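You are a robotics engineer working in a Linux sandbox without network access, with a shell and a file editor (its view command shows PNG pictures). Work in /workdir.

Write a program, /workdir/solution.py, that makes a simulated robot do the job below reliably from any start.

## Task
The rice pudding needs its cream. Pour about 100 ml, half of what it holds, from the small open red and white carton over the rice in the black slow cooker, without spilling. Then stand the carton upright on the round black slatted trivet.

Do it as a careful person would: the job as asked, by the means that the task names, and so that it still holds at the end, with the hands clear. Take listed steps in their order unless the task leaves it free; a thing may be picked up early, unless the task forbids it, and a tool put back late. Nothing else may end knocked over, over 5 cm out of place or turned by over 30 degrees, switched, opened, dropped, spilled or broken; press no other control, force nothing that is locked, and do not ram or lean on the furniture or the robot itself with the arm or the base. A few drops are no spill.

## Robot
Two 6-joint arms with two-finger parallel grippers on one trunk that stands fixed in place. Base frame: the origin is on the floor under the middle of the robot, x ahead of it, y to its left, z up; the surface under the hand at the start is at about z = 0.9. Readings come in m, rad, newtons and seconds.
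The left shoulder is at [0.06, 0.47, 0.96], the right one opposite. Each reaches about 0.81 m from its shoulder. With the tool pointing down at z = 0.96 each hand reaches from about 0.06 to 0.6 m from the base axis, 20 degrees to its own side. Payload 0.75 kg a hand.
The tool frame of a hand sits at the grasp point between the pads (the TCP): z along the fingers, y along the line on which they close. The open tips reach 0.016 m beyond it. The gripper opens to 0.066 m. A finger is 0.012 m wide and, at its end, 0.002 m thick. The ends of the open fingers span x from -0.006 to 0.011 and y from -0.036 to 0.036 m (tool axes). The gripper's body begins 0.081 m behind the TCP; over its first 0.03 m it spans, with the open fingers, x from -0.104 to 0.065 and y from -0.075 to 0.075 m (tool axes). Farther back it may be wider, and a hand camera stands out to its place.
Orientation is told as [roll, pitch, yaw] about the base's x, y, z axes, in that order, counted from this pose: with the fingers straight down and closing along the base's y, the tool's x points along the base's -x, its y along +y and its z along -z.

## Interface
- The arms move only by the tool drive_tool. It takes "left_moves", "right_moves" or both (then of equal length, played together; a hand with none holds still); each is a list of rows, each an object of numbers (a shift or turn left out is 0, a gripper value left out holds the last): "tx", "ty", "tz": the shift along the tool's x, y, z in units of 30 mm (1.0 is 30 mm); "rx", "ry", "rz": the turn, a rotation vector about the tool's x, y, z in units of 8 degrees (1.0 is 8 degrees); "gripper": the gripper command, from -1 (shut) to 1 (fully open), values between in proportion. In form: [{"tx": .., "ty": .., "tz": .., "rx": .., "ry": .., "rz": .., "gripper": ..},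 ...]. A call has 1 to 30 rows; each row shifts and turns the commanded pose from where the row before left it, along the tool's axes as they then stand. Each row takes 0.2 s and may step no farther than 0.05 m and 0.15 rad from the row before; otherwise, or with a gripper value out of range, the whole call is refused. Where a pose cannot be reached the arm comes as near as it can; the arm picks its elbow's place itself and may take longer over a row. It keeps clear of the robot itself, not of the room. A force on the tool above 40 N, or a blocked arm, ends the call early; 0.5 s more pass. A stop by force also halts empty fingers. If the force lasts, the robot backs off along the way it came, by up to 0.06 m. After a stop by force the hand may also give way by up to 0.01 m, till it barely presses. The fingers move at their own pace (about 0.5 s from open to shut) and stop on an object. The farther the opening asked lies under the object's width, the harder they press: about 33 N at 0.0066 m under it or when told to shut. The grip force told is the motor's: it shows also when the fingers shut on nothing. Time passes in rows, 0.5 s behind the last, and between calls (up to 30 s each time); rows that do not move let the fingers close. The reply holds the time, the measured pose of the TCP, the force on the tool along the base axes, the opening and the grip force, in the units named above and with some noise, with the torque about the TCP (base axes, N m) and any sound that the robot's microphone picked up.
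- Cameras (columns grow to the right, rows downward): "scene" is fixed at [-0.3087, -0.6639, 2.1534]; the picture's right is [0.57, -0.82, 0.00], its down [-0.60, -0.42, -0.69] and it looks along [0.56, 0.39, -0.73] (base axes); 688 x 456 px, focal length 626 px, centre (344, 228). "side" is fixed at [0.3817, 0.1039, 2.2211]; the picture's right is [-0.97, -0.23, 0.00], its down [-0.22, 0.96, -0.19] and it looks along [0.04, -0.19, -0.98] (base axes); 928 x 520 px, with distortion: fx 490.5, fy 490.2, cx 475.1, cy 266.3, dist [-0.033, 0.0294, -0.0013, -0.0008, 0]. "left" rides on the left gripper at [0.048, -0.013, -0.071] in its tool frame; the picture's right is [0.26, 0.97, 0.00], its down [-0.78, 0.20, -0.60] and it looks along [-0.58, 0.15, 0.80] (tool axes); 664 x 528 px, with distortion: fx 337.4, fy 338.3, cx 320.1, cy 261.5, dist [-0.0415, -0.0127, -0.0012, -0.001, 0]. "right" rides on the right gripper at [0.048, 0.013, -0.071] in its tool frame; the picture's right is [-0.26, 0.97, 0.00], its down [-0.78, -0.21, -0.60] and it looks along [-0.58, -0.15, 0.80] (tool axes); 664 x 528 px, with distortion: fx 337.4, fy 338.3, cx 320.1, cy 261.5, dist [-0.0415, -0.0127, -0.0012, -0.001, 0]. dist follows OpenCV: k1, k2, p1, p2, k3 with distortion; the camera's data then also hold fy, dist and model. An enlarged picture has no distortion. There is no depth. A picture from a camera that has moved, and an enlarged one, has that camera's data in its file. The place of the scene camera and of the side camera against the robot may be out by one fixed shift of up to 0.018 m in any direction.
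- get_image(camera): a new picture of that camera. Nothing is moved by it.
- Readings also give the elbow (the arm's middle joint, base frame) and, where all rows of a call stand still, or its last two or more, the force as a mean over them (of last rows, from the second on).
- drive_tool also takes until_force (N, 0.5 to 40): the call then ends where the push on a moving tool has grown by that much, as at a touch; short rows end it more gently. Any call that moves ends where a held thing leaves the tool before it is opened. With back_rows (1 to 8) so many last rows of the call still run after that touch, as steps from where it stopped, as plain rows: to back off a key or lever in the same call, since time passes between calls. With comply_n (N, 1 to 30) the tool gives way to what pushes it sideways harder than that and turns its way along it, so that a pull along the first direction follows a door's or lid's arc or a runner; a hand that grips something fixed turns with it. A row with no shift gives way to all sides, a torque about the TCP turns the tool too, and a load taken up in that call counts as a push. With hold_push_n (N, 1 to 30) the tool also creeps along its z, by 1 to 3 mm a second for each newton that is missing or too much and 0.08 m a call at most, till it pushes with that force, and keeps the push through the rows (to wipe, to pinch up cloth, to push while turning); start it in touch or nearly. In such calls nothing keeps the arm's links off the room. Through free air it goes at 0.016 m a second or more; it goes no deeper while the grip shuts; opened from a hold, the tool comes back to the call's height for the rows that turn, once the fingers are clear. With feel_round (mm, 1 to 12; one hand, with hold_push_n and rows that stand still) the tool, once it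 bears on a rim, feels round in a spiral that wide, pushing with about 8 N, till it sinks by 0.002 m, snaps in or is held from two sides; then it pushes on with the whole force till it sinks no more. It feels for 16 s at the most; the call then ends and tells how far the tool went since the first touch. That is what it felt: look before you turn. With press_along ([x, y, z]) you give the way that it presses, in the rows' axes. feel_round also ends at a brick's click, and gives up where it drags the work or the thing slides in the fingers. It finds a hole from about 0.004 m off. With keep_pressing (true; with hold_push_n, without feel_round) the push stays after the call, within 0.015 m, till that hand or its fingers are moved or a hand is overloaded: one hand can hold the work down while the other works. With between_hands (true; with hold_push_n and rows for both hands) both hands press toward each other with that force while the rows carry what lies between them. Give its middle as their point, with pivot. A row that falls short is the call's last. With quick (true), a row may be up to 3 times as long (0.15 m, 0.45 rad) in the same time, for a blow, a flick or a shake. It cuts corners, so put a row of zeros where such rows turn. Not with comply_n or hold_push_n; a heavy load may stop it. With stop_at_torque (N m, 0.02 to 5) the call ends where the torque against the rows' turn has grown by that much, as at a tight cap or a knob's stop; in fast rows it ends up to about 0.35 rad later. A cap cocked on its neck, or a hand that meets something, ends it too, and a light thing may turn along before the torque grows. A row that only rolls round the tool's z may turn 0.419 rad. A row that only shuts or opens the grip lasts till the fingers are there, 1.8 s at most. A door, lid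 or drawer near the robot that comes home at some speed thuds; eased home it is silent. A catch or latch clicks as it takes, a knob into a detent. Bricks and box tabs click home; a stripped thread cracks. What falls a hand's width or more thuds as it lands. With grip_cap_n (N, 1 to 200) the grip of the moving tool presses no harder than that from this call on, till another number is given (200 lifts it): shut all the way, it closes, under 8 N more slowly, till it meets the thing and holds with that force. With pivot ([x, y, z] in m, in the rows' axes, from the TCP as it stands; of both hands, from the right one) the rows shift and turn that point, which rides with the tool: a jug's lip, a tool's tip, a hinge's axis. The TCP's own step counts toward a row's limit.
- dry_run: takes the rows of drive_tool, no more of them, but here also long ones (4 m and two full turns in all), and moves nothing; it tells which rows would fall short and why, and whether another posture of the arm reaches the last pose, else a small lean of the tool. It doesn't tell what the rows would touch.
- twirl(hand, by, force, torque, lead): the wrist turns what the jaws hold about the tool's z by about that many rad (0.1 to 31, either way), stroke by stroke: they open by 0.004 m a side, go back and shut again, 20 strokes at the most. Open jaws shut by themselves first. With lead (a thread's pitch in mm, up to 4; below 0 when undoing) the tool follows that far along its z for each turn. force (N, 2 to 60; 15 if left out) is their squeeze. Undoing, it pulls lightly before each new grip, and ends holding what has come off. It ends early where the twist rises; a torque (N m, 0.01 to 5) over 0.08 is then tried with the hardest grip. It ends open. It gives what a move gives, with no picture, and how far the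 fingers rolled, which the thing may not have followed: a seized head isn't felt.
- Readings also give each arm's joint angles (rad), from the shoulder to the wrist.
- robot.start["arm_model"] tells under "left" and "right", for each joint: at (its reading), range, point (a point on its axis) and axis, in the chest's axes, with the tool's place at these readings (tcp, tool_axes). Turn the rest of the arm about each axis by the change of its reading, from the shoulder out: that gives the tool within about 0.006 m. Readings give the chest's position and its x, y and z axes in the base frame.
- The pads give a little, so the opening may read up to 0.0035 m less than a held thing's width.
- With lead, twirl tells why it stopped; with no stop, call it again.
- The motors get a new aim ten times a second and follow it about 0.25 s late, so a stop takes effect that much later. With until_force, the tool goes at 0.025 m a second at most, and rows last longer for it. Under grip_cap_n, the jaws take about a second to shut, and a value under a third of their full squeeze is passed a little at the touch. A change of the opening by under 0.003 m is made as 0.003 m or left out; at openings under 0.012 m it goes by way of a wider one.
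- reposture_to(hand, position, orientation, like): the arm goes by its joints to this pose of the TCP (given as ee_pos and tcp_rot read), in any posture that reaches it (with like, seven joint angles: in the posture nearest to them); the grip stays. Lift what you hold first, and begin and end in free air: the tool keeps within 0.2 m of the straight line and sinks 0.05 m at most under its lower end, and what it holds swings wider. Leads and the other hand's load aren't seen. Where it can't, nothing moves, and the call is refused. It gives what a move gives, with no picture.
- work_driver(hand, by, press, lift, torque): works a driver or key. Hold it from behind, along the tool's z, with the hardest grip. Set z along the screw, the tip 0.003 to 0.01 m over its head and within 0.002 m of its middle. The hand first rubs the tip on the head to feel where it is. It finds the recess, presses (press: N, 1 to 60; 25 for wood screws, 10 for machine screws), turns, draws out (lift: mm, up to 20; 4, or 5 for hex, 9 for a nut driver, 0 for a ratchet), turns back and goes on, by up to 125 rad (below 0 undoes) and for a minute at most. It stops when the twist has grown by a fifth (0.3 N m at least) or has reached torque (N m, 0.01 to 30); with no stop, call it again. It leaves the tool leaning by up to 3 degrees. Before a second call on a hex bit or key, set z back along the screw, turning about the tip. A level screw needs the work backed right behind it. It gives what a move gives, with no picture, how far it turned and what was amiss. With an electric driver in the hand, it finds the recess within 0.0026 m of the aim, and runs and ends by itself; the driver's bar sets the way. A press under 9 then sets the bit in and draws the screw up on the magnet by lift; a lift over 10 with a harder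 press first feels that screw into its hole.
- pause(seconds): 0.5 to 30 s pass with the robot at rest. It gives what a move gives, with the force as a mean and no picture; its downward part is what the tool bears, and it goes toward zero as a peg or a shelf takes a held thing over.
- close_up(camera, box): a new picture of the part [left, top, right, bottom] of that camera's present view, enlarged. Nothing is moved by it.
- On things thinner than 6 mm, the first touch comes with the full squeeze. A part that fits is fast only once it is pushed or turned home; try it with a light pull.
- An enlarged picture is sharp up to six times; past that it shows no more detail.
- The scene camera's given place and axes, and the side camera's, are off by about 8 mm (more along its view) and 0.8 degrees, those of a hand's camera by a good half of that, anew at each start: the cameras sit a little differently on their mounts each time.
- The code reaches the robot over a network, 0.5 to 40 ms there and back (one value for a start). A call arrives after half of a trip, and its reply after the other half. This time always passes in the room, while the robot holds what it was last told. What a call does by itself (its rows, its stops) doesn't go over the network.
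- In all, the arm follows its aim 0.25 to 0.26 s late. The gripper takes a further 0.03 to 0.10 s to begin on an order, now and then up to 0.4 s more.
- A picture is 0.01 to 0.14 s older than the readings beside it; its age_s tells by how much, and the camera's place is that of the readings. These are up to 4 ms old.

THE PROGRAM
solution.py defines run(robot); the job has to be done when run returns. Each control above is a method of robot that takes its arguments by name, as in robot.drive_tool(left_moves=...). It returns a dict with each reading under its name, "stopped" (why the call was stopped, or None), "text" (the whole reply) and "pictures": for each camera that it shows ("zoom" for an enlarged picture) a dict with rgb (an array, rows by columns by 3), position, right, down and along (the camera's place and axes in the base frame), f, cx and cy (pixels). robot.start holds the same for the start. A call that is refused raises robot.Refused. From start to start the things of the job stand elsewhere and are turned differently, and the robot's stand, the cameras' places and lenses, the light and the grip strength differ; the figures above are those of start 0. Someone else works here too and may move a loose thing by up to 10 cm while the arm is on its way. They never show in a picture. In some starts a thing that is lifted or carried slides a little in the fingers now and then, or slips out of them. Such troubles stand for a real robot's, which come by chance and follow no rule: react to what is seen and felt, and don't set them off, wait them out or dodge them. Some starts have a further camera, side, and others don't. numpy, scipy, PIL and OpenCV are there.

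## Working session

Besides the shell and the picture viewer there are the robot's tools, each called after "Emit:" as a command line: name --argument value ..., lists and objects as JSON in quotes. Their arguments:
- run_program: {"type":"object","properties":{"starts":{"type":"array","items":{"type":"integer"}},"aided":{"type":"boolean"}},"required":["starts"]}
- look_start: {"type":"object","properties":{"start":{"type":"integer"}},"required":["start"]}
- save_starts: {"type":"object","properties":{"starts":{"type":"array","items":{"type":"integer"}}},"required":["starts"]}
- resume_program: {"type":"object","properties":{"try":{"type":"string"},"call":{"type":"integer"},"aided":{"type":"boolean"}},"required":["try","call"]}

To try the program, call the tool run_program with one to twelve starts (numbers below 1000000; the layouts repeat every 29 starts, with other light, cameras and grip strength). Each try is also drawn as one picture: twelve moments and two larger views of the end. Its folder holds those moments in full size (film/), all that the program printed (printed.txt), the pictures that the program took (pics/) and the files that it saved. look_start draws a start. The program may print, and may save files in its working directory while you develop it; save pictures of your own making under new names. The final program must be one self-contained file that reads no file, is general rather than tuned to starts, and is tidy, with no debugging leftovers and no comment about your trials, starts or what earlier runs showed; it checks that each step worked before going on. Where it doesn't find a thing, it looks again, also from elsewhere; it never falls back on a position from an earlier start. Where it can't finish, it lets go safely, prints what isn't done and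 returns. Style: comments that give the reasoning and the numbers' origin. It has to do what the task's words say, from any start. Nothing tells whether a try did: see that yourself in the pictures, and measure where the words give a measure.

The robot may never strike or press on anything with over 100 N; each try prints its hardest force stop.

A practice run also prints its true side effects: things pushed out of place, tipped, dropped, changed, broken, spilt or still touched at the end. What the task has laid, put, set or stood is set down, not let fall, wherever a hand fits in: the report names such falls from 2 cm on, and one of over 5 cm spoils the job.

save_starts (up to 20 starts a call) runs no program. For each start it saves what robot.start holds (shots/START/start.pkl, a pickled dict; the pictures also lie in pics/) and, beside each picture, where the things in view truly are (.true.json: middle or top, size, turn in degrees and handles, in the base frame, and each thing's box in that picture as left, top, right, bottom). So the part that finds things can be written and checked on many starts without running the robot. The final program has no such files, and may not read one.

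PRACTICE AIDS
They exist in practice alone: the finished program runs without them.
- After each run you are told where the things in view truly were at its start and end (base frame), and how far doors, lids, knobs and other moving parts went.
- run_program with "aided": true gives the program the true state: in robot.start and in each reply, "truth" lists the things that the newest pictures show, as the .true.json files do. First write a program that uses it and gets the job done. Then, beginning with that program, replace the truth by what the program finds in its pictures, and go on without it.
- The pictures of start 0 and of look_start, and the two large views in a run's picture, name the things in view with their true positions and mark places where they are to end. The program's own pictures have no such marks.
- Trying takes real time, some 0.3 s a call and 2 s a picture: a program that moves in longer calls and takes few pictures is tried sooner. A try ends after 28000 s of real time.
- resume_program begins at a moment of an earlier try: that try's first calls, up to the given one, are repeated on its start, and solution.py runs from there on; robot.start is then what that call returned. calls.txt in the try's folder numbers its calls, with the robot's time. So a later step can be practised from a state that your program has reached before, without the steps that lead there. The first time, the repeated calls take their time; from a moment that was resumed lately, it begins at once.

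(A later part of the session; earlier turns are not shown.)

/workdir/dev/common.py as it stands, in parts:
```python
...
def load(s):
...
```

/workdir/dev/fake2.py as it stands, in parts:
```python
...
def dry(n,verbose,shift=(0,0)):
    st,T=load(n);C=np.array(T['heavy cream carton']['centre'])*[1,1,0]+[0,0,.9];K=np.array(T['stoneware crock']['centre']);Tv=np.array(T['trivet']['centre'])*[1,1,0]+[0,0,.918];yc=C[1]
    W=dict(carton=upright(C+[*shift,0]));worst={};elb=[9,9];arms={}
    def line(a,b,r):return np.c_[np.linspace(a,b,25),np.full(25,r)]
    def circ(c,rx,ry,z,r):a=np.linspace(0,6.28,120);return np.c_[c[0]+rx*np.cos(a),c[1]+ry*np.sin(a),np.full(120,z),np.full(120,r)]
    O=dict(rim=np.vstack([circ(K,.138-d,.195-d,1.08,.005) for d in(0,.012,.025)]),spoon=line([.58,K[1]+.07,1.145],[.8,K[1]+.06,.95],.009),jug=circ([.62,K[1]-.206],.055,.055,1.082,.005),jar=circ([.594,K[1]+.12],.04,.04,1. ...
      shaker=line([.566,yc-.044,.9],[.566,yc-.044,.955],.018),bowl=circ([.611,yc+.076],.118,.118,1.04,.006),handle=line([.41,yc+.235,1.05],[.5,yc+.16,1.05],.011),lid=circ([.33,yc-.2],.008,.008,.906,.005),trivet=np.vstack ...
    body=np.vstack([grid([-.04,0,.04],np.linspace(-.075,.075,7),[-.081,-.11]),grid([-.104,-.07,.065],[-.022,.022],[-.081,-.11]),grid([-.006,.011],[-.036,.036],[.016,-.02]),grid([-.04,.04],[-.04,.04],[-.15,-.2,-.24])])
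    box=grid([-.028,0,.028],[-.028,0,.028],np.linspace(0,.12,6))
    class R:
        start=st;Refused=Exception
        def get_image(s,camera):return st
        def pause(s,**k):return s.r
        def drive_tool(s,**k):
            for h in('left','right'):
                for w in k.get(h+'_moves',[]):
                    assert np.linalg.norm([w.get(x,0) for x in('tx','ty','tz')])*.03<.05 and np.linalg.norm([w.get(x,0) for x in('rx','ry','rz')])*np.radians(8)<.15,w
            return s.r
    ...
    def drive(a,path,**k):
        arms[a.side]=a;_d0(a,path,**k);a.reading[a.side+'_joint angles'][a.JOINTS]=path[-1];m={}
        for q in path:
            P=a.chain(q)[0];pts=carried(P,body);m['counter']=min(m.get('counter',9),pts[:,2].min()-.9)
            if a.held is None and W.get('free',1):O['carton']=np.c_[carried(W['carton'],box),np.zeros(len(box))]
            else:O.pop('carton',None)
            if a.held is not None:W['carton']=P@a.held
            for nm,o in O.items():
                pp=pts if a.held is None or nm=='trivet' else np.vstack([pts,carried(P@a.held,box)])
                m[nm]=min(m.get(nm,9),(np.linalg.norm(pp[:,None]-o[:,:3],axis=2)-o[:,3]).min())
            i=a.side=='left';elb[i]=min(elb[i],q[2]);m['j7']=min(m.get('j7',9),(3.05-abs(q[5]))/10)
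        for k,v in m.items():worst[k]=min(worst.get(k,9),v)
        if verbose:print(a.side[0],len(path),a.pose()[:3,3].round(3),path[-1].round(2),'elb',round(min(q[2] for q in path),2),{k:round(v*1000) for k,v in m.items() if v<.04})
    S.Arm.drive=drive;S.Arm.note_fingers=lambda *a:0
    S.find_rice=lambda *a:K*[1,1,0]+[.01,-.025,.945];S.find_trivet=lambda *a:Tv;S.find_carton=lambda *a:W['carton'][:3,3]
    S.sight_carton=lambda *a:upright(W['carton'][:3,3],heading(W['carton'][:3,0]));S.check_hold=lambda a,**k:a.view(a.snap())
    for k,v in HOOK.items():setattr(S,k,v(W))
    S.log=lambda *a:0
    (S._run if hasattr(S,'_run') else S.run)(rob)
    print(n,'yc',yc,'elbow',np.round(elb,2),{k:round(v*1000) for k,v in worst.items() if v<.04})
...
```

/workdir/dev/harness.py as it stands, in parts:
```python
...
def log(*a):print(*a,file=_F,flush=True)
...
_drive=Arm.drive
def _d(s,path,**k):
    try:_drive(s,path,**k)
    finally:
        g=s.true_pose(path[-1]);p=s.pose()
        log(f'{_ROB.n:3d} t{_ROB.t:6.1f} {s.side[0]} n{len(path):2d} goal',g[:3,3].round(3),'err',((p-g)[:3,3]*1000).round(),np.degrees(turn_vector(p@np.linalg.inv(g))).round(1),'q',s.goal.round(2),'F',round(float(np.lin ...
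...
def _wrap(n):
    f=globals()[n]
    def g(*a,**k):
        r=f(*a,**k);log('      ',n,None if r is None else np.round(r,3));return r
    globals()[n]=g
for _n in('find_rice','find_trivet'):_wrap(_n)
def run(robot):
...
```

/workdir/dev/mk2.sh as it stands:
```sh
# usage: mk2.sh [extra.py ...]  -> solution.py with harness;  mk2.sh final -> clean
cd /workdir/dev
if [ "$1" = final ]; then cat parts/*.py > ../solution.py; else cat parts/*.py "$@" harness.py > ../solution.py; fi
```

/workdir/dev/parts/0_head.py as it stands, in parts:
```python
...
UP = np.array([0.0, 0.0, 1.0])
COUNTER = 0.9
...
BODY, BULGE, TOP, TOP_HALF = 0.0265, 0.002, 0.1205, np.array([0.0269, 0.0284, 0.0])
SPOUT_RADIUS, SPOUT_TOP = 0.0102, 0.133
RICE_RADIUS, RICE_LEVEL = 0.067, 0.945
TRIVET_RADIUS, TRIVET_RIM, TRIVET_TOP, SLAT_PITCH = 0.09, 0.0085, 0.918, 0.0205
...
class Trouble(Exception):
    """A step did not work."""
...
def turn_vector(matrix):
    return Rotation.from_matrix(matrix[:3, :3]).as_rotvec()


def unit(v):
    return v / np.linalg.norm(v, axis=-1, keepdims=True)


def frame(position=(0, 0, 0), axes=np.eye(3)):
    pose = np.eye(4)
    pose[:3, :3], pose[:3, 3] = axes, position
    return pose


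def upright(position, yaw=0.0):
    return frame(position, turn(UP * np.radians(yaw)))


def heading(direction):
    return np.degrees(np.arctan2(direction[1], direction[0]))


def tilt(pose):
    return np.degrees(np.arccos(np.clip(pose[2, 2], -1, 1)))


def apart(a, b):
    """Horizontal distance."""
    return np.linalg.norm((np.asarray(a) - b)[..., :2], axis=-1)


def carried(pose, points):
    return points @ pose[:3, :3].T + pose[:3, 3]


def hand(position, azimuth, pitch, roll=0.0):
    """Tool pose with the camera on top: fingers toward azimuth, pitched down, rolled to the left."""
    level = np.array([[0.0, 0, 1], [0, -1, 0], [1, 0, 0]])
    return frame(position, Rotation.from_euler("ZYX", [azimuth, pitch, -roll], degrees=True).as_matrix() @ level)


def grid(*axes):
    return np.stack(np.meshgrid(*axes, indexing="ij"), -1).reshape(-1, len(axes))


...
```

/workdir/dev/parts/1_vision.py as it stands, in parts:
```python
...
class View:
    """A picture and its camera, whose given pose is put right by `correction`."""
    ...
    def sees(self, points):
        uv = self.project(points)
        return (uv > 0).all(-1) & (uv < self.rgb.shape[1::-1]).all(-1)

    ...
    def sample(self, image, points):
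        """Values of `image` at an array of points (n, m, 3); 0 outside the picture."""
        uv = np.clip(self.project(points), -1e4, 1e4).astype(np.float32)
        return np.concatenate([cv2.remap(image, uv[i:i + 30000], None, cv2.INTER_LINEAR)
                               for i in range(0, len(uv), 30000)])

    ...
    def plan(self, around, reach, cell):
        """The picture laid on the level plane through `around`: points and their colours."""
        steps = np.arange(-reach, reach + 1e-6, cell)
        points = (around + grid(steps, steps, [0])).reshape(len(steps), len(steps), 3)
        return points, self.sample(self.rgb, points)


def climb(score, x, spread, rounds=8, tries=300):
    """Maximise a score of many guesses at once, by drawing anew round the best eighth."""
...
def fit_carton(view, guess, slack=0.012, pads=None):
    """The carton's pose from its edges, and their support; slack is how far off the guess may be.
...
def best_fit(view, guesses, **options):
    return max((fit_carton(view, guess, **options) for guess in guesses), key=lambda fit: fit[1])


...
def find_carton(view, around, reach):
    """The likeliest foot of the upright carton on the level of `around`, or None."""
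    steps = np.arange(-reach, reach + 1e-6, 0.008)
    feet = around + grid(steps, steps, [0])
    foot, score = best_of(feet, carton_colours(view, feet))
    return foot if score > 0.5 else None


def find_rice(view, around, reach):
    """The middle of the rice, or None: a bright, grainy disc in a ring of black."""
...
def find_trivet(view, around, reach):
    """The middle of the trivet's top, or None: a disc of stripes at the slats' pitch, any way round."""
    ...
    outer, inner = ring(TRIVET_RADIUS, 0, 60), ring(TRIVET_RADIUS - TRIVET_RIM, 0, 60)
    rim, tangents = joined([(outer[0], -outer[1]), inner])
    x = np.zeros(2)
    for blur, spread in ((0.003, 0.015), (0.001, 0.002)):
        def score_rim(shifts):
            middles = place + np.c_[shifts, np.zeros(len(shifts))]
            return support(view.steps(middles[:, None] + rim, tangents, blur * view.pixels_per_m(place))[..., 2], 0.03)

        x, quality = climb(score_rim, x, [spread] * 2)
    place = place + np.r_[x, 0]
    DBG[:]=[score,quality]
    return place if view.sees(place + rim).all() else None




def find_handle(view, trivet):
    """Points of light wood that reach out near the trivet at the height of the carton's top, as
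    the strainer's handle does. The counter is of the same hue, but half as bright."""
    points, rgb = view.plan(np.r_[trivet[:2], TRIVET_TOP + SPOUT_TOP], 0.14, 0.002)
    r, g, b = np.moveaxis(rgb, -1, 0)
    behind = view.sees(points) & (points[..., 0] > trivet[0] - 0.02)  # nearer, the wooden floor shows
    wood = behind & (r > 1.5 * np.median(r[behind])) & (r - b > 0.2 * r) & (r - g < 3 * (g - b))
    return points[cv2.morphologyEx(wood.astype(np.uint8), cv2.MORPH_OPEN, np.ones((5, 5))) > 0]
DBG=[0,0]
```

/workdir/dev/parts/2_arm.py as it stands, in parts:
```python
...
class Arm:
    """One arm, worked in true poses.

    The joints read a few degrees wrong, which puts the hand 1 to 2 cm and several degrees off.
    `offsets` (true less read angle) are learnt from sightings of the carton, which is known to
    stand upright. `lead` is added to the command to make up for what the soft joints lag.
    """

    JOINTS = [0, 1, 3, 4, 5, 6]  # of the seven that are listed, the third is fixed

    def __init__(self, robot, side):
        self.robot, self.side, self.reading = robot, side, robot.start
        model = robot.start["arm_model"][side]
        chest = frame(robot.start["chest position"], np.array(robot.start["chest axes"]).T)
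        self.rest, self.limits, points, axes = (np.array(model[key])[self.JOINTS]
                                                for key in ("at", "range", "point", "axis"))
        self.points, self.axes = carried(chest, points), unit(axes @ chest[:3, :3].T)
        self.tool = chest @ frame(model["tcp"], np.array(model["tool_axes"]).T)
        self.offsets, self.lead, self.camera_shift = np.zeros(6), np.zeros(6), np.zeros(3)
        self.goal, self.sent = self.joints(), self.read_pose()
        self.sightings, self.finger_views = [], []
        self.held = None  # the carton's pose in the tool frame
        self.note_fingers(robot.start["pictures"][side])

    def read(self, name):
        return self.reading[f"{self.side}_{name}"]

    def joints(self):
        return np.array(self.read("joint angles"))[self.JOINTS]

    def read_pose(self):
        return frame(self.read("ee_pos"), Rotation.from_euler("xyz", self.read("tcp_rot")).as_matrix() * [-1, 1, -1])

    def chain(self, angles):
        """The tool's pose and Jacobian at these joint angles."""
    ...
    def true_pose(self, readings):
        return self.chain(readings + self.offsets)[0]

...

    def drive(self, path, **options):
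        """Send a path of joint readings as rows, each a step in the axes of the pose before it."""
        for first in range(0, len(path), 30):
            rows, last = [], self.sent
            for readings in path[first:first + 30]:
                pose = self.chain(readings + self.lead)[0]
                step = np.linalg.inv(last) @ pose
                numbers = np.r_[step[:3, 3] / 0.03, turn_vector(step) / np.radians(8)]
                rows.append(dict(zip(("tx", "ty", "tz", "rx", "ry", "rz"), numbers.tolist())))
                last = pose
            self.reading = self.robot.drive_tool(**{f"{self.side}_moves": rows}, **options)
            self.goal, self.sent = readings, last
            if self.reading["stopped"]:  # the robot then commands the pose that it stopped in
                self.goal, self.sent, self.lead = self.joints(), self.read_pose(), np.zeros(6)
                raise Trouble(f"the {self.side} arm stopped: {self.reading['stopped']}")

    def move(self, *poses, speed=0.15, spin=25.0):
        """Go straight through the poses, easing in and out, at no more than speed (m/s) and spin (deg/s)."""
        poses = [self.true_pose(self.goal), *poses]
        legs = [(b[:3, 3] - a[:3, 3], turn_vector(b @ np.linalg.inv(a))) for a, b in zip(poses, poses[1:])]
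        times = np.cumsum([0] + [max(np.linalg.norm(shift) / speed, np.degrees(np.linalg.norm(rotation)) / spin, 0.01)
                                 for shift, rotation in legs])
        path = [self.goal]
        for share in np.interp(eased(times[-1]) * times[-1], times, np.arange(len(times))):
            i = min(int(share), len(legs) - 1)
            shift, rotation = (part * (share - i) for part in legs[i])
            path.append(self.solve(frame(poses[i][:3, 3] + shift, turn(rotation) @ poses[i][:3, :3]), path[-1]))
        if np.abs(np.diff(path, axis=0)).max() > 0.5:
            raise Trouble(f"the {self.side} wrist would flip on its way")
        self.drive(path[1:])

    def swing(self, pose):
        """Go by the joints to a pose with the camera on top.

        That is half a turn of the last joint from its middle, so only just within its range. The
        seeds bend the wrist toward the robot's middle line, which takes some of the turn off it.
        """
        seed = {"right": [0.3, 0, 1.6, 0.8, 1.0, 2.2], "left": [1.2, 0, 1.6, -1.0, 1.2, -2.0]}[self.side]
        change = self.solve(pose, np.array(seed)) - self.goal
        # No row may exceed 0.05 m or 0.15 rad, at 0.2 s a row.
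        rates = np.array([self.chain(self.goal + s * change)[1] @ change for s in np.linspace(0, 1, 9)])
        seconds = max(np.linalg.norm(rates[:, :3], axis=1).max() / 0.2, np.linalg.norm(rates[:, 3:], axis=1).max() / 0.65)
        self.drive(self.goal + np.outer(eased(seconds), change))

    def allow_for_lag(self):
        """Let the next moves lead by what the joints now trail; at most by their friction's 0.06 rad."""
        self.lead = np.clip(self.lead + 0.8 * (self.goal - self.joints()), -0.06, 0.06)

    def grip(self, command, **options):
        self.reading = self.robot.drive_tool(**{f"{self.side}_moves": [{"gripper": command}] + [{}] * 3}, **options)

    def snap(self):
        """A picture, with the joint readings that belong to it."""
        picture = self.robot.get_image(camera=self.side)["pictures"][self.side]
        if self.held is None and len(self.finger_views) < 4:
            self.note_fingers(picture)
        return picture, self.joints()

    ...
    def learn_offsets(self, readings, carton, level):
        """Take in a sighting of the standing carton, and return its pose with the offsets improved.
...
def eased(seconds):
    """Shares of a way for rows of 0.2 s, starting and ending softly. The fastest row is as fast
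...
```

View /workdir/dev/a.png

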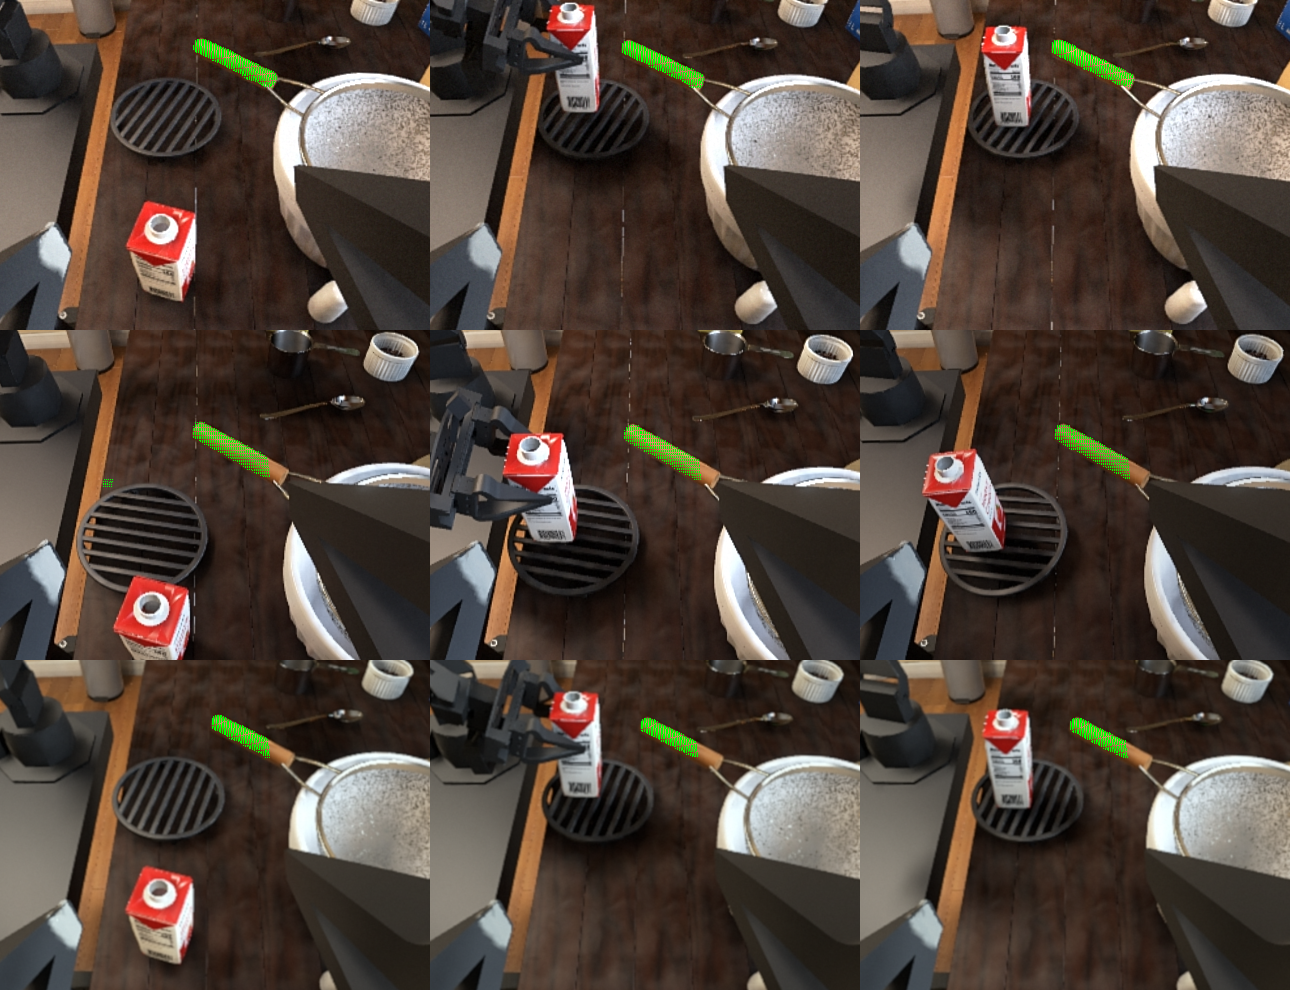

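```bash
cd /workdir/dev; cp -r parts parts_v1; python3 - <<'E'
p='parts/1_vision.py';s=open(p).read()
s=s.replace("    DBG[:]=[score,quality]\n","").replace("        x, quality = climb(score_rim","        x, _ = climb(score_rim")
s=s[:s.index("def find_handle")]+'''def find_handle(view, trivet):
    """Points of light wood near the trivet at the height of the carton's top: the strainer's handle
    reaches out there. The counter is of the same hue, but half as bright."""
    points, rgb = view.plan(np.r_[trivet[:2], TRIVET_TOP + SPOUT_TOP], 0.2, 0.002)
    r, g, b = np.moveaxis(rgb, -1, 0)
    wood = (r > 1.5 * np.median(r[view.sees(points)])) & (r - b > 0.2 * r) & (r - g < 3 * (g - b))
    _, patches = cv2.connectedComponents(cv2.morphologyEx(wood.astype(np.uint8), cv2.MORPH_OPEN, np.ones((5, 5))))
    # The wooden floor and the carton's shaded wall stay on the robot's side of the camera.
    rooted = patches[points[..., 0] > view.eye[0] + 0.06]
    return points[np.isin(patches, rooted[rooted > 0])]


def below_lip(view, carton):
    """Which 0.5 mm squares are light in a window 0.02 m wide just under the lip of the tipped carton.
    The crock behind is black, and the carton's top, being red, is dark in green."""
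    axis = carton[:3, 2]
    down = unit(axis * axis[2] - UP)
    lip = carried(carton, UP * SPOUT_TOP) + SPOUT_RADIUS * down
    out, drop = np.meshgrid(np.arange(-0.003, 0.017, 0.0005), np.arange(0.003, 0.023, 0.0005))
    light = view.sample(view.rgb, lip + out[..., None] * axis + drop[..., None] * down)[..., 1] > 90
    return cv2.morphologyEx(light.astype(np.uint8), cv2.MORPH_OPEN, np.ones((3, 3))) > 0  # drops thin glints
'''
open(p,'w').write(s)

p='parts/2_arm.py';s=open(p).read()
s=s.replace('''    JOINTS = [0, 1, 3, 4, 5, 6]  # of the seven that are listed, the third is fixed
''','''    JOINTS = [0, 1, 3, 4, 5, 6]  # of the seven that are listed, the third is fixed
    # Measured as command less reading (rad): each joint trails by SAG, and by FRICTION the way it turns.
    SAG = np.array([0.0, -0.009, -0.003, 0.006, 0.0, -0.003])
    FRICTION = np.array([0.0, 0.011, 0.007, 0.003, 0.003, 0.003])
''')
s=s.replace("self.offsets, self.lead, self.camera_shift = np.zeros(6), np.zeros(6), np.zeros(3)","self.offsets, self.camera_shift = np.zeros(6), np.zeros(3)\n        self.lead, self.turning = self.SAG, np.zeros(6)")
s=s.replace('''        self.held = None  # the carton's pose in the tool frame
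''','''        self.held = None  # the carton's pose in the tool frame
        self.taken_from = None  # where it stood, and which way the fingers pointed
''')
a=s.index("        for first in range(0, len(path), 30):");b=s.index("    def move(")
s=s[:a]+'''        for first in range(0, len(path), 30):
            rows, goal, sent = [], self.goal, self.sent
            for readings in path[first:first + 30]:
                # A joint that turns round takes up its friction over three rows or more.
                self.turning = np.clip(self.turning + np.clip((readings - goal) / 0.005, -0.7, 0.7), -1, 1)
                pose = self.chain(readings + self.lead + self.FRICTION * self.turning)[0]
                step = np.linalg.inv(sent) @ pose
                numbers = np.r_[step[:3, 3] / 0.03, turn_vector(step) / np.radians(8)]
                rows.append(dict(zip(("tx", "ty", "tz", "rx", "ry", "rz"), numbers.tolist())))
                goal, sent = readings, pose
            self.reading = self.robot.drive_tool(**{f"{self.side}_moves": rows})
            self.goal, self.sent = goal, sent
            if self.reading["stopped"]:  # the robot then commands the pose that it stopped in
                self.goal, self.sent = self.joints(), self.read_pose()
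                raise Trouble(f"the {self.side} arm stopped: {self.reading['stopped']}")

'''+s[b:]
s=s.replace("def drive(self, path, **options):","def drive(self, path):")
s=s.replace("No row may exceed 0.05 m or 0.15 rad, at 0.2 s a row.","No row may exceed 0.05 m or 0.15 rad, at 0.2 s a row; some room is left for the lead.")
s=s.replace(".max() / 0.2, np.linalg.norm(rates[:, 3:], axis=1).max() / 0.65)",".max() / 0.18, np.linalg.norm(rates[:, 3:], axis=1).max() / 0.6)")
s=s.replace('''"""Let the next moves lead by what the joints now trail; at most by their friction's 0.06 rad."""
        self.lead = np.clip(self.lead + 0.8 * (self.goal - self.joints()), -0.06, 0.06)''','''"""Let the next moves lead by what the joints still trail, as they do under a load."""
        self.lead = np.clip(self.lead + 0.8 * (self.goal - self.joints()), -0.04, 0.04)''')
open(p,'w').write(s)
E
cat > parts/3_steps.py <<'E'


# ------------------------------------------------------------------------------------- looking

MIDDLE, REACH = np.array([0.5, 0.0, COUNTER]), 0.6  # the part of the counter that the arms reach
LOOKOUTS = {"right": (-0.1, -0.3, 0.05), "left": (0.2, 0.0, 0.4)}  # y of three looks that cover an arm's part


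def fixed_views(robot):
    for camera in ("scene", "side"):
        if camera in robot.start["pictures"]:
            yield View(robot.get_image(camera=camera)["pictures"][camera])


def look_down_at(arm, place):
    """Bring a place into view just beyond the fingertips, from above all that stands on the counter
    (the spoon's handle, at 1.15, is the highest)."""
    ahead = upright(np.r_[place[:2], 1.23], heading(place - arm.points[0]) + 12)
    arm.swing(ahead @ hand([-0.2, 0, 0], 0, 36, 15))


def search(arm, finder):
    """Every place that `finder` makes out: first in the fixed cameras, then in the hand's."""
    def views():
        yield from fixed_views(arm.robot)
        for y in LOOKOUTS[arm.side]:
            look_down_at(arm, np.array([0.4, y, COUNTER]))
            yield arm.view(arm.snap())

    return (place for place in (finder(view, MIDDLE, REACH) for view in views()) if place is not None)


def locate_rice(arm):
    """A shot of the rice, and its place. The cooker's wall often hides it from the fixed cameras, so
    the hand looks along the back of the counter; a find counts when a second look, aimed at it, agrees."""
    for y in (-0.4, -0.6, -0.2, 0.0):
        place = np.array([0.72, y, RICE_LEVEL])
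        look_down_at(arm, place)
        first = find_rice(arm.view(arm.snap()), place, 0.3)
        if first is not None and apart(first, arm.points[0]) < 0.8:
            look_down_at(arm, first)
            shot = arm.snap()
            second = find_rice(arm.view(shot), first, 0.05)
            if second is not None and apart(first, second) < 0.04:
                return shot, second
    raise Trouble("the rice in the slow cooker was not found")


def locate_trivet(arm):
    for place in search(arm, find_trivet):
        return place
    raise Trouble("the trivet was not found")


def sight_carton(arm, expected):
    """The pose of the standing carton within 0.15 m of the expected one, on the same level, or None."""
    shot = arm.snap()
    view = arm.view(shot)
    level = TRIVET_TOP if expected[2, 3] > (COUNTER + TRIVET_TOP) / 2 else COUNTER
    foot = find_carton(view, np.r_[expected[:2, 3], level], 0.15)
    fits = [fit_carton(view, expected, slack=0.006)]
    if foot is not None:
        fits += [fit_carton(view, upright(foot, yaw)) for yaw in range(0, 180, 30)]
    carton, quality = max(fits, key=lambda fit: fit[1])
    if quality < 0.42 or tilt(carton) > 15:  # a true fit has 0.5 to 0.7
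        return None
    return arm.learn_offsets(shot[1], carton, level)


def locate_carton(arm, places):
    """The carton's pose, from a close look at the first of these places that proves right."""
    for foot in places:
        if apart(foot, arm.points[0]) < 0.8:
            look_down_at(arm, foot)
            carton = sight_carton(arm, upright(foot))
            if carton is not None:
                return carton
    raise Trouble("the carton was not found standing within reach")


# -------------------------------------------------------------------------- taking and setting

# Tool poses against the carton, on the way in to the grip. The grip is as low, and the tool as
# level, as the bracket under the gripper allows: it then clears the counter by 25 mm. At the last
# stop before it, the tips are 15 mm short of the carton.
WAY_IN = [hand([-0.16, 0, 0.26], 0, 38), hand([-0.10, 0, 0.16], 0, 22), hand([-0.058, 0, 0.11], 0, 22)]
GRIP = hand([0, 0, 0.091], 0, 22)
GRIP_FORCE = 18  # N; holds the 2 N carton on its side without denting it
CARRY_LEVEL = TRIVET_TOP + 0.022  # of the carton's foot


def facing(carton, azimuth):
    """The carton's pose, turned by quarters so that its x points most nearly along azimuth."""
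    return carton @ upright(0, 90 * round((azimuth - heading(carton[:3, 0])) / 90))


def rise(arm):
    """Draw the hand back a little and up, clear of all that stands on the counter."""
    pose = arm.pose()
    if pose[2, 3] < 1.14:
        back = frame(-0.05 * unit(pose[:3, 2] * [1, 1, 0]) + 0.02 * UP) @ pose
        arm.move(back, frame(np.r_[back[:2, 3], 1.16], pose[:3, :3]), speed=0.08)


def line_up(arm, carton):
    """Come in stop by stop, looking anew at each, since somebody may move the carton meanwhile.
    Returns its pose once the open fingers are squarely before it."""
    stop = 0
    for _ in range(12):
        # With the camera on top, the last joint allows the quarter turn left of the arm's own bearing.
        azimuth = heading(carton[:3, 3] - arm.points[0]) + 49
        if stop == 0:
            arm.swing(facing(carton, azimuth) @ WAY_IN[0])
        else:
            arm.move(facing(carton, azimuth) @ WAY_IN[stop], speed=0.1)
        before, carton = carton, sight_carton(arm, carton)
        if carton is None:
            raise Trouble("the carton is no longer where it was")
        if apart(before[:3, 3], carton[:3, 3]) > 0.025:
            rise(arm)
            stop = 0
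            continue
        miss = np.linalg.inv(facing(carton, azimuth) @ WAY_IN[stop]) @ arm.pose()
        if stop:
            arm.allow_for_lag()
        if stop == 2 and abs(miss[1, 3]) < 0.003 and abs(turn_vector(miss)[0]) < np.radians(2.5):
            return carton
        stop = min(stop + 1, 2)
    raise Trouble(f"the {arm.side} hand could not line up with the carton")


def check_hold(arm, fresh=False):
    """See that the carton is in the fingers, and how it sits in them. Returns the view.

    A fresh grip may have moved it any way. Later it can only slide between the pads, and a fit is
    taken over only where it differs by more than its own scatter of 3 mm and 3 degrees.
    """
    if arm.read("grip_width") < 0.045:  # it reads 0.054 on the carton
        arm.held = None
        raise Trouble(f"the carton is not in the {arm.side} hand")
    view, tool = arm.view(arm.snap()), arm.pose()
    known = tool @ arm.held
    carton, quality = fit_carton(view, known, slack=0.004) if fresh else fit_carton(view, known, slack=0.008, pads=tool)
    change = np.linalg.inv(known) @ carton
    slid = np.linalg.norm(carried(change, GRIP[:3, 3]) - GRIP[:3, 3]) > 0.003 or tilt(change) > 3
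    if quality > 0.35 and (fresh or slid):
        arm.held = np.linalg.inv(tool) @ carton
    return view


def standing(arm, foot, azimuth):
    """The tool pose that has the held carton upright on `foot`, with the fingers along azimuth."""
    face = np.linalg.inv(arm.held)
    return upright(foot, azimuth - heading(face[:3, 2])) @ face


def pick_up(arm, carton):
    """Grip the carton and lift it to the carrying level."""
    carton = line_up(arm, carton)
    azimuth = heading(arm.pose()[:3, 2])
    arm.move(facing(carton, azimuth) @ GRIP, speed=0.04)
    arm.grip(-1, grip_cap_n=GRIP_FORCE)
    arm.held, arm.taken_from = np.linalg.inv(arm.pose()) @ carton, (carton[:3, 3], azimuth)
    check_hold(arm, fresh=True)
    for _ in range(2):  # the second move makes up for the sag under the new load
        arm.move(standing(arm, np.r_[carton[:2, 3], CARRY_LEVEL], azimuth), speed=0.04)
        check_hold(arm)
        arm.allow_for_lag()


def set_down(arm, foot, azimuth):
    """Lower the carton onto `foot` from just above, let go and draw back. Returns its pose."""
    for height in (0.018, 0.006):
        check_hold(arm)
        arm.move(standing(arm, foot + UP * height, azimuth), speed=0.04)
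        arm.allow_for_lag()
    # Aiming 4 mm too deep covers the error in height; the soft joints make that a light push.
    check_hold(arm)
    arm.move(standing(arm, foot - UP * 0.004, azimuth), speed=0.015)
    carton = arm.pose() @ arm.held
    if carton[2, 3] > foot[2] + 0.008:
        raise Trouble("something is under the carton")
    arm.grip(1)
    arm.held, arm.lead = None, arm.SAG
    face = facing(carton, azimuth)
    arm.move(face @ WAY_IN[2], speed=0.05)
    arm.move(face @ WAY_IN[1], face @ WAY_IN[0])
    return frame(np.r_[carton[:2, 3], foot[2]], carton[:3, :3])


def make_safe(arm):
    """Stand a held carton back where it came from, and leave the hand open and up in free air."""
    if arm.held is not None and arm.read("grip_width") > 0.045:
        foot, azimuth = arm.taken_from
        # First up and toward the robot: the taller things all stand further back.
        clear = frame([-0.04, 0, 0.025]) @ arm.pose()
        level = max((clear @ arm.held)[2, 3], CARRY_LEVEL)
        arm.move(clear, *(standing(arm, np.r_[foot[:2], z], azimuth) for z in (level, CARRY_LEVEL)), speed=0.08)
        set_down(arm, foot, azimuth)
    elif arm.read("grip_width") < 0.06 or arm.pose()[2, 3] < 1.14:
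        arm.grip(1)
        arm.held = None
        rise(arm)
E
cat > parts/4_pour.py <<'E'


# ------------------------------------------------------------------------------------- pouring

DRY_TILT = 60  # a carton filled to four fifths would just begin to run here

# The way in over the cooker: how far short of and left of the pouring place, the height, the
# azimuth against the arm's bearing, the pitch and the roll. The carton's lowest corner clears the
# rim (1.085) by 25 mm. The tool ends nearly level and a little to the right, which keeps the elbow
# bent: stretched, the arm takes its own friction for a collision.
WAY_OVER = [(0.26, 0.03, 1.21, 15, 22, 15), (0.14, 0.02, 1.21, 2, 18, 40),
            (0.07, 0.01, 1.195, -6, 13, 55), (0.0, 0.0, 1.18, -10, 10, DRY_TILT)]


def pouring_way(arm, rice):
    """Tool poses from before the cooker to the one that pours. The stream falls about 0.025 m
    beyond the lip, and is aimed at the near half of the rice."""
    bearing = heading(rice - arm.points[0])
    outward = upright(0, bearing)
    landing = rice + carried(outward, np.array([-0.035, 0, 0]))
    throw = carried(hand(0, bearing + WAY_OVER[-1][3], WAY_OVER[-1][4], 88) @ arm.held, UP * (SPOUT_TOP + 0.025))
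    slid_down = max(np.linalg.inv(arm.held)[2, 3] - GRIP[2, 3], 0)
    place = np.r_[(landing - throw)[:2], slid_down]
    return [hand(place + carried(outward, np.array([-short, left, z])), bearing + azimuth, pitch, roll)
            for short, left, z, azimuth, pitch, roll in WAY_OVER]


def roll_to(arm, wanted, rate=12):
    """Tip the carton to this tilt with the last joint alone; the others would stick and slip."""
    roll = np.zeros(6)
    for _ in range(4):
        roll[5] -= np.radians(wanted - tilt(arm.true_pose(arm.goal + roll) @ arm.held))
    arm.drive(arm.goal + np.outer(eased(abs(np.degrees(roll[5])) / rate), roll))


def tip(arm):
    dry = below_lip(check_hold(arm), arm.pose() @ arm.held)
    for t in [*range(62, 74, 2), *range(74, 94)]:
        roll_to(arm, t)
        wet = below_lip(check_hold(arm), arm.pose() @ arm.held)
        log("      wet", t, round(tilt(arm.pose() @ arm.held), 1), wet.sum() / 4, dry.sum() / 4)
    for _ in range(3):
        arm.reading = arm.robot.pause(seconds=3)
        wet = below_lip(check_hold(arm), arm.pose() @ arm.held)
        log("      wet", t, round(tilt(arm.pose() @ arm.held), 1), wet.sum() / 4, dry.sum() / 4)
E
cat > parts/5_run.py <<'E'


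# ------------------------------------------------------------------------------------- the job

def place_on(trivet, handle):
    """Where on the trivet the carton goes.

    The trivet may overhang the counter's edge, and then tips under a load on the robot's side of its
    middle. So the aim is 0.01 m beyond that, and gives way only to clear the handle by 0.02 m.
    """
    steps = np.arange(-0.036, 0.037, 0.002)
    places = trivet + grid(steps, steps, [0])
    ahead, aside, _ = np.moveaxis(handle[::5] - places[:, None], -1, 0)
    gap = np.hypot(np.maximum(ahead - TOP_HALF[1], 0), np.maximum(np.abs(aside) - 0.036, 0)).min(1, initial=0.02)
    return places[np.argmin(apart(places, trivet + [0.01, 0, 0]) - 5 * gap)]


class Job:
    """The two steps. Each can be begun anew after a mishap, with the hands empty."""

    def __init__(self, robot):
        self.right, self.left = Arm(robot, "right"), Arm(robot, "left")
        self.handle = None

    def pour(self):
        arm = self.right
        shot, rice = locate_rice(arm)
        pick_up(arm, locate_carton(arm, search(arm, find_carton)))
        rice = find_rice(arm.view(shot), rice, 0.06)  # the same picture, now that the arm's offsets are known
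        if rice is None:
            raise Trouble("the rice was not found again")
        arm.move(frame(np.r_[arm.pose()[:2, 3], 1.13], arm.pose()[:3, :3]), pouring_way(arm, rice)[0])
        check_hold(arm)
        arm.allow_for_lag()
        way = pouring_way(arm, rice)
        try:
            arm.move(*way[1:3], speed=0.08, spin=15)
            check_hold(arm)
            arm.allow_for_lag()
            arm.move(pouring_way(arm, rice)[-1], speed=0.05, spin=10)
            tip(arm)
        finally:
            if arm.held is not None and tilt(arm.pose() @ arm.held) > DRY_TILT + 2:
                roll_to(arm, DRY_TILT)
            reach = apart(arm.pose()[:3, 3], arm.points[0])
            back = [pose for pose in way[:0:-1] if apart(pose[:3, 3], arm.points[0]) < reach - 0.02] + way[:1]
            arm.move(*(frame(UP * 0.01) @ pose for pose in back), speed=0.08, spin=15)

    def hand_over(self, trivet):
        """Stand the carton where both arms reach it, short of the trivet and turned so that each
        hand comes at a face. Returns its foot."""
        arm = self.right
        check_hold(arm)
        for _ in range(3):
            spot = np.array([0.36, min(trivet[1] - 0.18, 0.0), COUNTER])
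            azimuth = heading(spot - arm.points[0]) + 14
            arm.move(*(standing(arm, np.r_[spot[:2], z], azimuth) for z in (1.0, CARRY_LEVEL)))
            # The trivet may have been moved meanwhile; where the arm hides it, the touch must tell.
            now = (find_trivet(view, trivet, 0.15) for view in fixed_views(arm.robot))
            trivet = next((place for place in now if place is not None), trivet)
            if trivet[1] - spot[1] > 0.15:
                return set_down(arm, spot, azimuth)[:3, 3], trivet
        raise Trouble("no free place was found to hand the carton over")

    def watch(self, carton, trivet):
        """The carton's foot and the trivet's middle in one picture of the right hand's camera, which
        gives the way from one to the other to 3 mm. The carton's given height settles its distance."""
        view = self.right.view(self.right.snap())
        trivet = find_trivet(view, trivet, 0.15)
        # The two arms disagree by up to 0.03 m.
        seen, quality = best_fit(view, [frame(shift) @ carton for shift in grid([-0.02, 0, 0.02], [-0.02, 0, 0.02], [0])])
        if trivet is None or quality < 0.42:
            raise Trouble("the right hand's camera does not see both the carton and the trivet")
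        if self.handle is None:
            self.handle = find_handle(view, trivet)
        sight = carried(seen, UP * TOP / 2) - view.eye
        return view.eye + sight * (carton[2, 3] + TOP / 2 - view.eye[2]) / sight[2] - carton[:3, 2] * TOP / 2, trivet

    def carry_over(self, trivet):
        """Bring the carton over its place on the trivet. Its own camera is blind behind the carton, so
        the left hand is guided by the right one's."""
        arm = self.left
        for _ in range(6):
            check_hold(arm)
            carton = arm.pose() @ arm.held
            seen, trivet = self.watch(carton, trivet)
            goal = place_on(trivet, self.handle)
            to_left = (carton[:3, 3] - seen) * [1, 1, 0]
            if apart(goal, seen) < 0.006:
                return goal + to_left, trivet
            way = [goal]
            if apart(goal, seen) > 0.025:  # a longer way leads round the handle, on the robot's side
                lane = min(goal[0], seen[0], self.handle[:, 0].min(initial=1) - 0.07)
                way = [[lane, seen[1], 0], [lane, goal[1], 0], goal]
            arm.move(*(standing(arm, np.r_[(place + to_left)[:2], CARRY_LEVEL], 0) for place in way), speed=0.08)
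            arm.allow_for_lag()
        raise Trouble("the carton could not be brought over the trivet")

    def stand_on_trivet(self):
        right, left = self.right, self.left
        trivet = locate_trivet(left)
        if right.held is None:  # begun anew: the carton may be anywhere
            foot = next(search(left, find_carton), None)
            if foot is None or apart(foot, trivet) > 0.25:
                pick_up(right, locate_carton(right, search(right, find_carton)))
            elif apart(foot, trivet) < TRIVET_RADIUS:
                foot[2] = TRIVET_TOP
        if right.held is not None:
            foot, trivet = self.hand_over(trivet)
        lookout = np.array([0.4, min(trivet[1] - 0.33, -0.13), 1.23])
        right.swing(hand(lookout, heading(trivet - lookout) - 6, 28, 15))
        pick_up(left, locate_carton(left, itertools.chain([foot], search(left, find_carton))))
        goal, trivet = self.carry_over(trivet)
        carton = sight_carton(left, set_down(left, goal, 0))
        if carton is None or tilt(carton) > 3.5:  # a tipped trivet leans by 8 degrees
            raise Trouble("the carton does not stand upright")
        if apart(*self.watch(carton, trivet)) > 0.055:  # its foot would reach the rim
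            raise Trouble("the carton does not stand well on the trivet")


def run(robot):
    job = Job(robot)
    steps = [(job.pour, "pouring the cream"), (job.stand_on_trivet, "standing the carton on the trivet")]
    failures = 0
    while steps and failures < 5:
        try:
            steps[0][0]()
            steps.pop(0)
        except (Trouble, robot.Refused) as trouble:
            failures += 1
            print(f"While {steps[0][1]}: {trouble}.")
            for arm in (job.left, job.right):
                try:
                    make_safe(arm)
                except (Trouble, robot.Refused) as trouble:
                    print(f"While clearing the {arm.side} hand: {trouble}.")
    print("Not done: " + " and ".join(name for _, name in steps) + "." if steps else "Done.")
E
python3 - <<'E'
p='harness.py';s=open(p).read()
s=s.replace("def _d(s,path,**k):\n    try:_drive(s,path,**k)","def _d(s,path):\n    try:_drive(s,path)")
s=s.replace("for _n in('find_rice','find_trivet'):_wrap(_n)","""for _n in('find_rice','find_trivet','place_on'):_wrap(_n)
_w=Job.watch
def _watch(s,*a):
    _Q.clear();r=_w(s,*a);h=s.handle;log(f'{_ROB.n:3d}    watch q{max(_Q):.2f}',r[0].round(3),'to trivet',((r[1]-r[0])[:2]*1000).round(),'handle',len(h),h[h[:,0].argmin()].round(3) if len(h) else '');return r
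Job.watch=_watch
_pr=print
def print(*a,**k):
    if 'file' not in k and _F:_pr('>>',*a,file=_F)
    _pr(*a,**k)""")
open(p,'w').write(s)
p='fake2.py';s=open(p).read()
s=s.replace("handle=line([.41,yc+.235,1.05],[.5,yc+.16,1.05],.011)","handle=line([.415,yc+.231,1.05],[.5,yc+.16,1.05],.011)")
s=s.replace("S.log=lambda *a:0","S.log=lambda *a:0;S.find_handle=lambda *a:np.repeat(O['handle'][:,:3]-[.011,0,0],5,0);S.best_fit=lambda *a:(W['carton'],.6);S.print=lambda *a:print(n,*a) if a[0]!='Done.' else 0;S.Job.watch=getattr(S,'_w',S.Job.watch)")
s=s.replace("a.reading[a.side+'_joint angles'][a.JOINTS]=path[-1];m={}","a.reading[a.side+'_joint angles'][a.JOINTS]=path[-1];m={}")
open(p,'w').write(s)
E
sh mk2.sh; python3 fake2.py 18 | grep -v "^r 3 \[ 0.7"; python3 fake2.py $(seq 0 28)
```

```text
r 31 [ 0.53  -0.462  1.23 ] [-0.13 -0.1   1.39  0.43  1.    2.36] elb 1.39 {}
r 3 [ 0.572 -0.443  1.23 ] [-0.08  0.05  1.21  0.4   1.02  2.4 ] elb 1.21 {}
r 15 [ 0.302 -0.23   1.23 ] [ 0.51 -0.49  1.74  0.54  1.11  2.23] elb 1.22 {}
r 5 [ 0.39 -0.21  1.16] [ 0.3  -0.04  1.55  0.87  1.38  1.81] elb 1.55 {}
r 8 [ 0.39 -0.15  1.06] [0.39 0.07 1.91 1.34 1.08 1.29] elb 1.57 {}
r 5 [ 0.39  -0.108  1.01 ] [0.49 0.2  1.92 1.46 0.97 1.15] elb 1.91 {'carton': 15}
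r 10 [ 0.39  -0.05   0.991] [0.62 0.32 1.81 1.53 0.86 1.14] elb 1.81 {'counter': 25, 'carton': 8}
r 7 [ 0.39  -0.05   1.031] [0.62 0.26 1.76 1.43 0.87 1.3 ] elb 1.76 {'counter': 27}
r 3 [ 0.39  -0.05   1.031] [0.62 0.26 1.76 1.43 0.87 1.3 ] elb 1.76 {}
r 23 [ 0.485 -0.448  1.21 ] [-0.19 -0.33  1.83  0.88  0.73  1.9 ] elb 1.55 {}
r 18 [ 0.676 -0.442  1.195] [ 0.05  0.22  1.36 -0.09  0.23  2.27] elb 1.36 {'rim': 33, 'jug': 32}
r 10 [ 0.747 -0.443  1.18 ] [ 0.07  0.48  1.03 -0.44  0.25  2.54] elb 1.03 {'rim': 24, 'jug': 35}
r 20 [ 0.747 -0.443  1.18 ] [ 0.07  0.48  1.03 -0.44  0.25  2.52] elb 1.03 {'rim': 25, 'jug': 40}
r 24 [ 0.486 -0.448  1.22 ] [-0.19 -0.32  1.79  0.85  0.76  1.94] elb 1.04 {'rim': 26}
r 24 [ 0.36  -0.004  1.031] [0.88 0.18 1.88 1.78 0.34 1.2 ] elb 1.78 {}
r 4 [ 0.36  -0.004  1.009] [0.88 0.21 1.91 1.96 0.36 1.02] elb 1.88 {}
r 3 [ 0.36  -0.004  0.997] [0.88 0.23 1.93 2.05 0.38 0.92] elb 1.91 {'counter': 31}
r 5 [ 0.36  -0.004  0.987] [0.88 0.25 1.94 2.11 0.39 0.85] elb 1.93 {'counter': 21}
r 8 [ 0.341 -0.059  1.006] [0.82 0.07 2.13 2.02 0.44 0.91] elb 1.95 {'counter': 22, 'carton': 9}
r 8 [ 0.309 -0.155  1.156] [ 0.7  -0.33  1.85  0.56  0.88  2.4 ] elb 1.85 {'carton': 18}
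r 8 [ 0.4   -0.154  1.23 ] [0.39 0.05 1.3  0.99 1.34 1.7 ] elb 1.3 {}
l 41 [0.22  0.139 1.23 ] [ 1.35 -0.41  1.68 -0.51  1.07 -2.27] elb 1.59 {}
l 5 [0.209 0.047 1.156] [ 1.57  0.04  1.45 -0.87  1.36 -1.83] elb 1.45 {}
l 8 [0.265 0.028 1.056] [ 1.49  0.16  1.81 -1.34  1.07 -1.32] elb 1.48 {}
l 5 [0.305 0.015 1.006] [ 1.4   0.29  1.81 -1.45  0.96 -1.19] elb 1.81 {'counter': 40, 'carton': 15}
l 10 [ 0.36  -0.004  0.987] [ 1.28  0.41  1.69 -1.5   0.86 -1.2 ] elb 1.69 {'counter': 21, 'carton': 8}
l 8 [ 0.36  -0.004  1.031] [ 1.28  0.34  1.63 -1.39  0.87 -1.36] elb 1.63 {'counter': 23}
l 3 [ 0.36  -0.004  1.031] [ 1.28  0.34  1.63 -1.39  0.87 -1.36] elb 1.63 {}
l 22 [0.354 0.176 1.031] [ 1.22 -0.01  2.12 -1.4   1.08 -1.14] elb 1.4 {'handle': 24}
l 3 [0.354 0.176 1.027] [ 1.22 -0.    2.13 -1.4   1.08 -1.13] elb 2.13 {'handle': 23}
l 3 [0.354 0.176 1.015] [ 1.22  0.02  2.15 -1.42  1.07 -1.08] elb 2.14 {'handle': 22}
l 5 [0.354 0.176 1.005] [ 1.22  0.04  2.16 -1.44  1.07 -1.04] elb 2.15 {'counter': 39, 'handle': 23}
l 8 [0.296 0.176 1.024] [ 1.4  -0.04  2.19 -1.33  1.23 -1.07] elb 2.17 {'counter': 40, 'carton': 9}
l 8 [0.194 0.176 1.174] [ 1.65 -0.21  1.67 -0.91  1.7  -1.6 ] elb 1.67 {'carton': 18}
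18 yc -0.05 elbow [1.03 1.4 ] {'counter': 21, 'rim': 24, 'jug': 32, 'handle': 22, 'carton': 8}
0 yc -0.05 elbow [1.03 1.43] {'counter': 21, 'rim': 24, 'jug': 32, 'handle': 22, 'trivet': 35, 'carton': 8}
1 yc 0.0 elbow [0.97 1.41] {'counter': 21, 'rim': 24, 'jug': 32, 'handle': 23, 'lid': 35, 'trivet': 33, 'carton': 8}
2 yc -0.15 elbow [1.08 1.41] {'counter': 21, 'rim': 24, 'jug': 35, 'trivet': 28, 'carton': 8}
3 yc -0.05 elbow [1.03 1.4 ] {'counter': 21, 'rim': 24, 'jug': 32, 'handle': 22, 'carton': 8}
4 yc -0.05 elbow [1.03 1.43] {'counter': 21, 'rim': 24, 'jug': 32, 'trivet': 28, 'carton': 8}
5 yc -0.05 elbow [1.03 1.16] {'counter': 21, 'rim': 24, 'jug': 32, 'handle': 23, 'trivet': 31, 'carton': 8}
6 yc -0.1 elbow [1.06 0.85] {'counter': 21, 'rim': 24, 'jug': 33, 'handle': 32, 'trivet': 28, 'carton': 8}
7 yc -0.1 elbow [1.07 1.4 ] {'counter': 21, 'rim': 24, 'jug': 33, 'trivet': 28, 'carton': 8}
8 yc -0.05 elbow [1.03 1.43] {'counter': 21, 'rim': 24, 'jug': 32, 'handle': 21, 'trivet': 34, 'carton': 8}
9 yc 0.0 elbow [0.97 1.42] {'counter': 21, 'rim': 24, 'jug': 32, 'handle': 25, 'lid': 35, 'trivet': 28, 'carton': 8}
10 yc -0.05 elbow [1.03 1.3 ] {'counter': 21, 'rim': 24, 'jug': 32, 'handle': 27, 'trivet': 28, 'carton': 8}
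11 yc 0.0 elbow [0.97 1.41] {'counter': 21, 'rim': 24, 'jug': 32, 'handle': 22, 'lid': 36, 'trivet': 28, 'carton': 8}
12 yc -0.15 elbow [1.08 1.34] {'counter': 21, 'rim': 24, 'jug': 35, 'trivet': 28, 'carton': 8}
13 yc -0.05 elbow [1.03 0.92] {'counter': 21, 'rim': 24, 'jug': 32, 'lid': 28, 'trivet': 28, 'carton': 8}
14 yc -0.05 elbow [1.03 1.42] {'counter': 21, 'rim': 24, 'jug': 32, 'trivet': 28, 'carton': 8}
15 yc -0.05 elbow [1.03 1.43] {'counter': 21, 'rim': 24, 'jug': 32, 'handle': 22, 'trivet': 31, 'carton': 8}
16 yc -0.05 elbow [1.03 1.43] {'counter': 21, 'rim': 24, 'jug': 32, 'handle': 29, 'trivet': 28, 'carton': 8}
17 yc -0.05 elbow [1.03 1.1 ] {'counter': 21, 'rim': 24, 'jug': 32, 'handle': 23, 'lid': 39, 'trivet': 29, 'carton': 8}
18 yc -0.05 elbow [1.03 1.4 ] {'counter': 21, 'rim': 24, 'jug': 32, 'handle': 22, 'carton': 8}
19 yc -0.1 elbow [1.07 1.27] {'counter': 21, 'rim': 24, 'jug': 33, 'handle': 22, 'trivet': 31, 'carton': 8}
20 yc -0.15 elbow [1.08 1.32] {'counter': 21, 'rim': 24, 'jug': 35, 'trivet': 28, 'carton': 8}
21 yc -0.05 elbow [1.03 1.42] {'counter': 21, 'rim': 24, 'jug': 32, 'handle': 34, 'trivet': 28, 'carton': 8}
22 yc -0.05 elbow [1.03 1.42] {'counter': 21, 'rim': 24, 'jug': 32, 'handle': 25, 'trivet': 28, 'carton': 8}
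23 yc -0.05 elbow [1.03 1.09] {'counter': 21, 'rim': 24, 'jug': 32, 'handle': 34, 'lid': 38, 'trivet': 28, 'carton': 8}
24 yc -0.05 elbow [1.03 1.43] {'counter': 21, 'rim': 24, 'jug': 32, 'handle': 22, 'trivet': 38, 'carton': 8}
25 yc -0.05 elbow [1.03 0.96] {'counter': 21, 'rim': 24, 'jug': 32, 'handle': 26, 'lid': 29, 'trivet': 28, 'carton': 8}
26 yc -0.1 elbow [1.07 1.41] {'counter': 21, 'rim': 24, 'jug': 33, 'trivet': 28, 'carton': 8}
27 yc -0.05 elbow [1.03 1.2 ] {'counter': 21, 'rim': 24, 'jug': 32, 'handle': 22, 'trivet': 35, 'carton': 8}
28 yc -0.1 elbow [1.07 1.43] {'counter': 21, 'rim': 24, 'jug': 33, 'handle': 20, 'trivet': 28, 'carton': 8}
```

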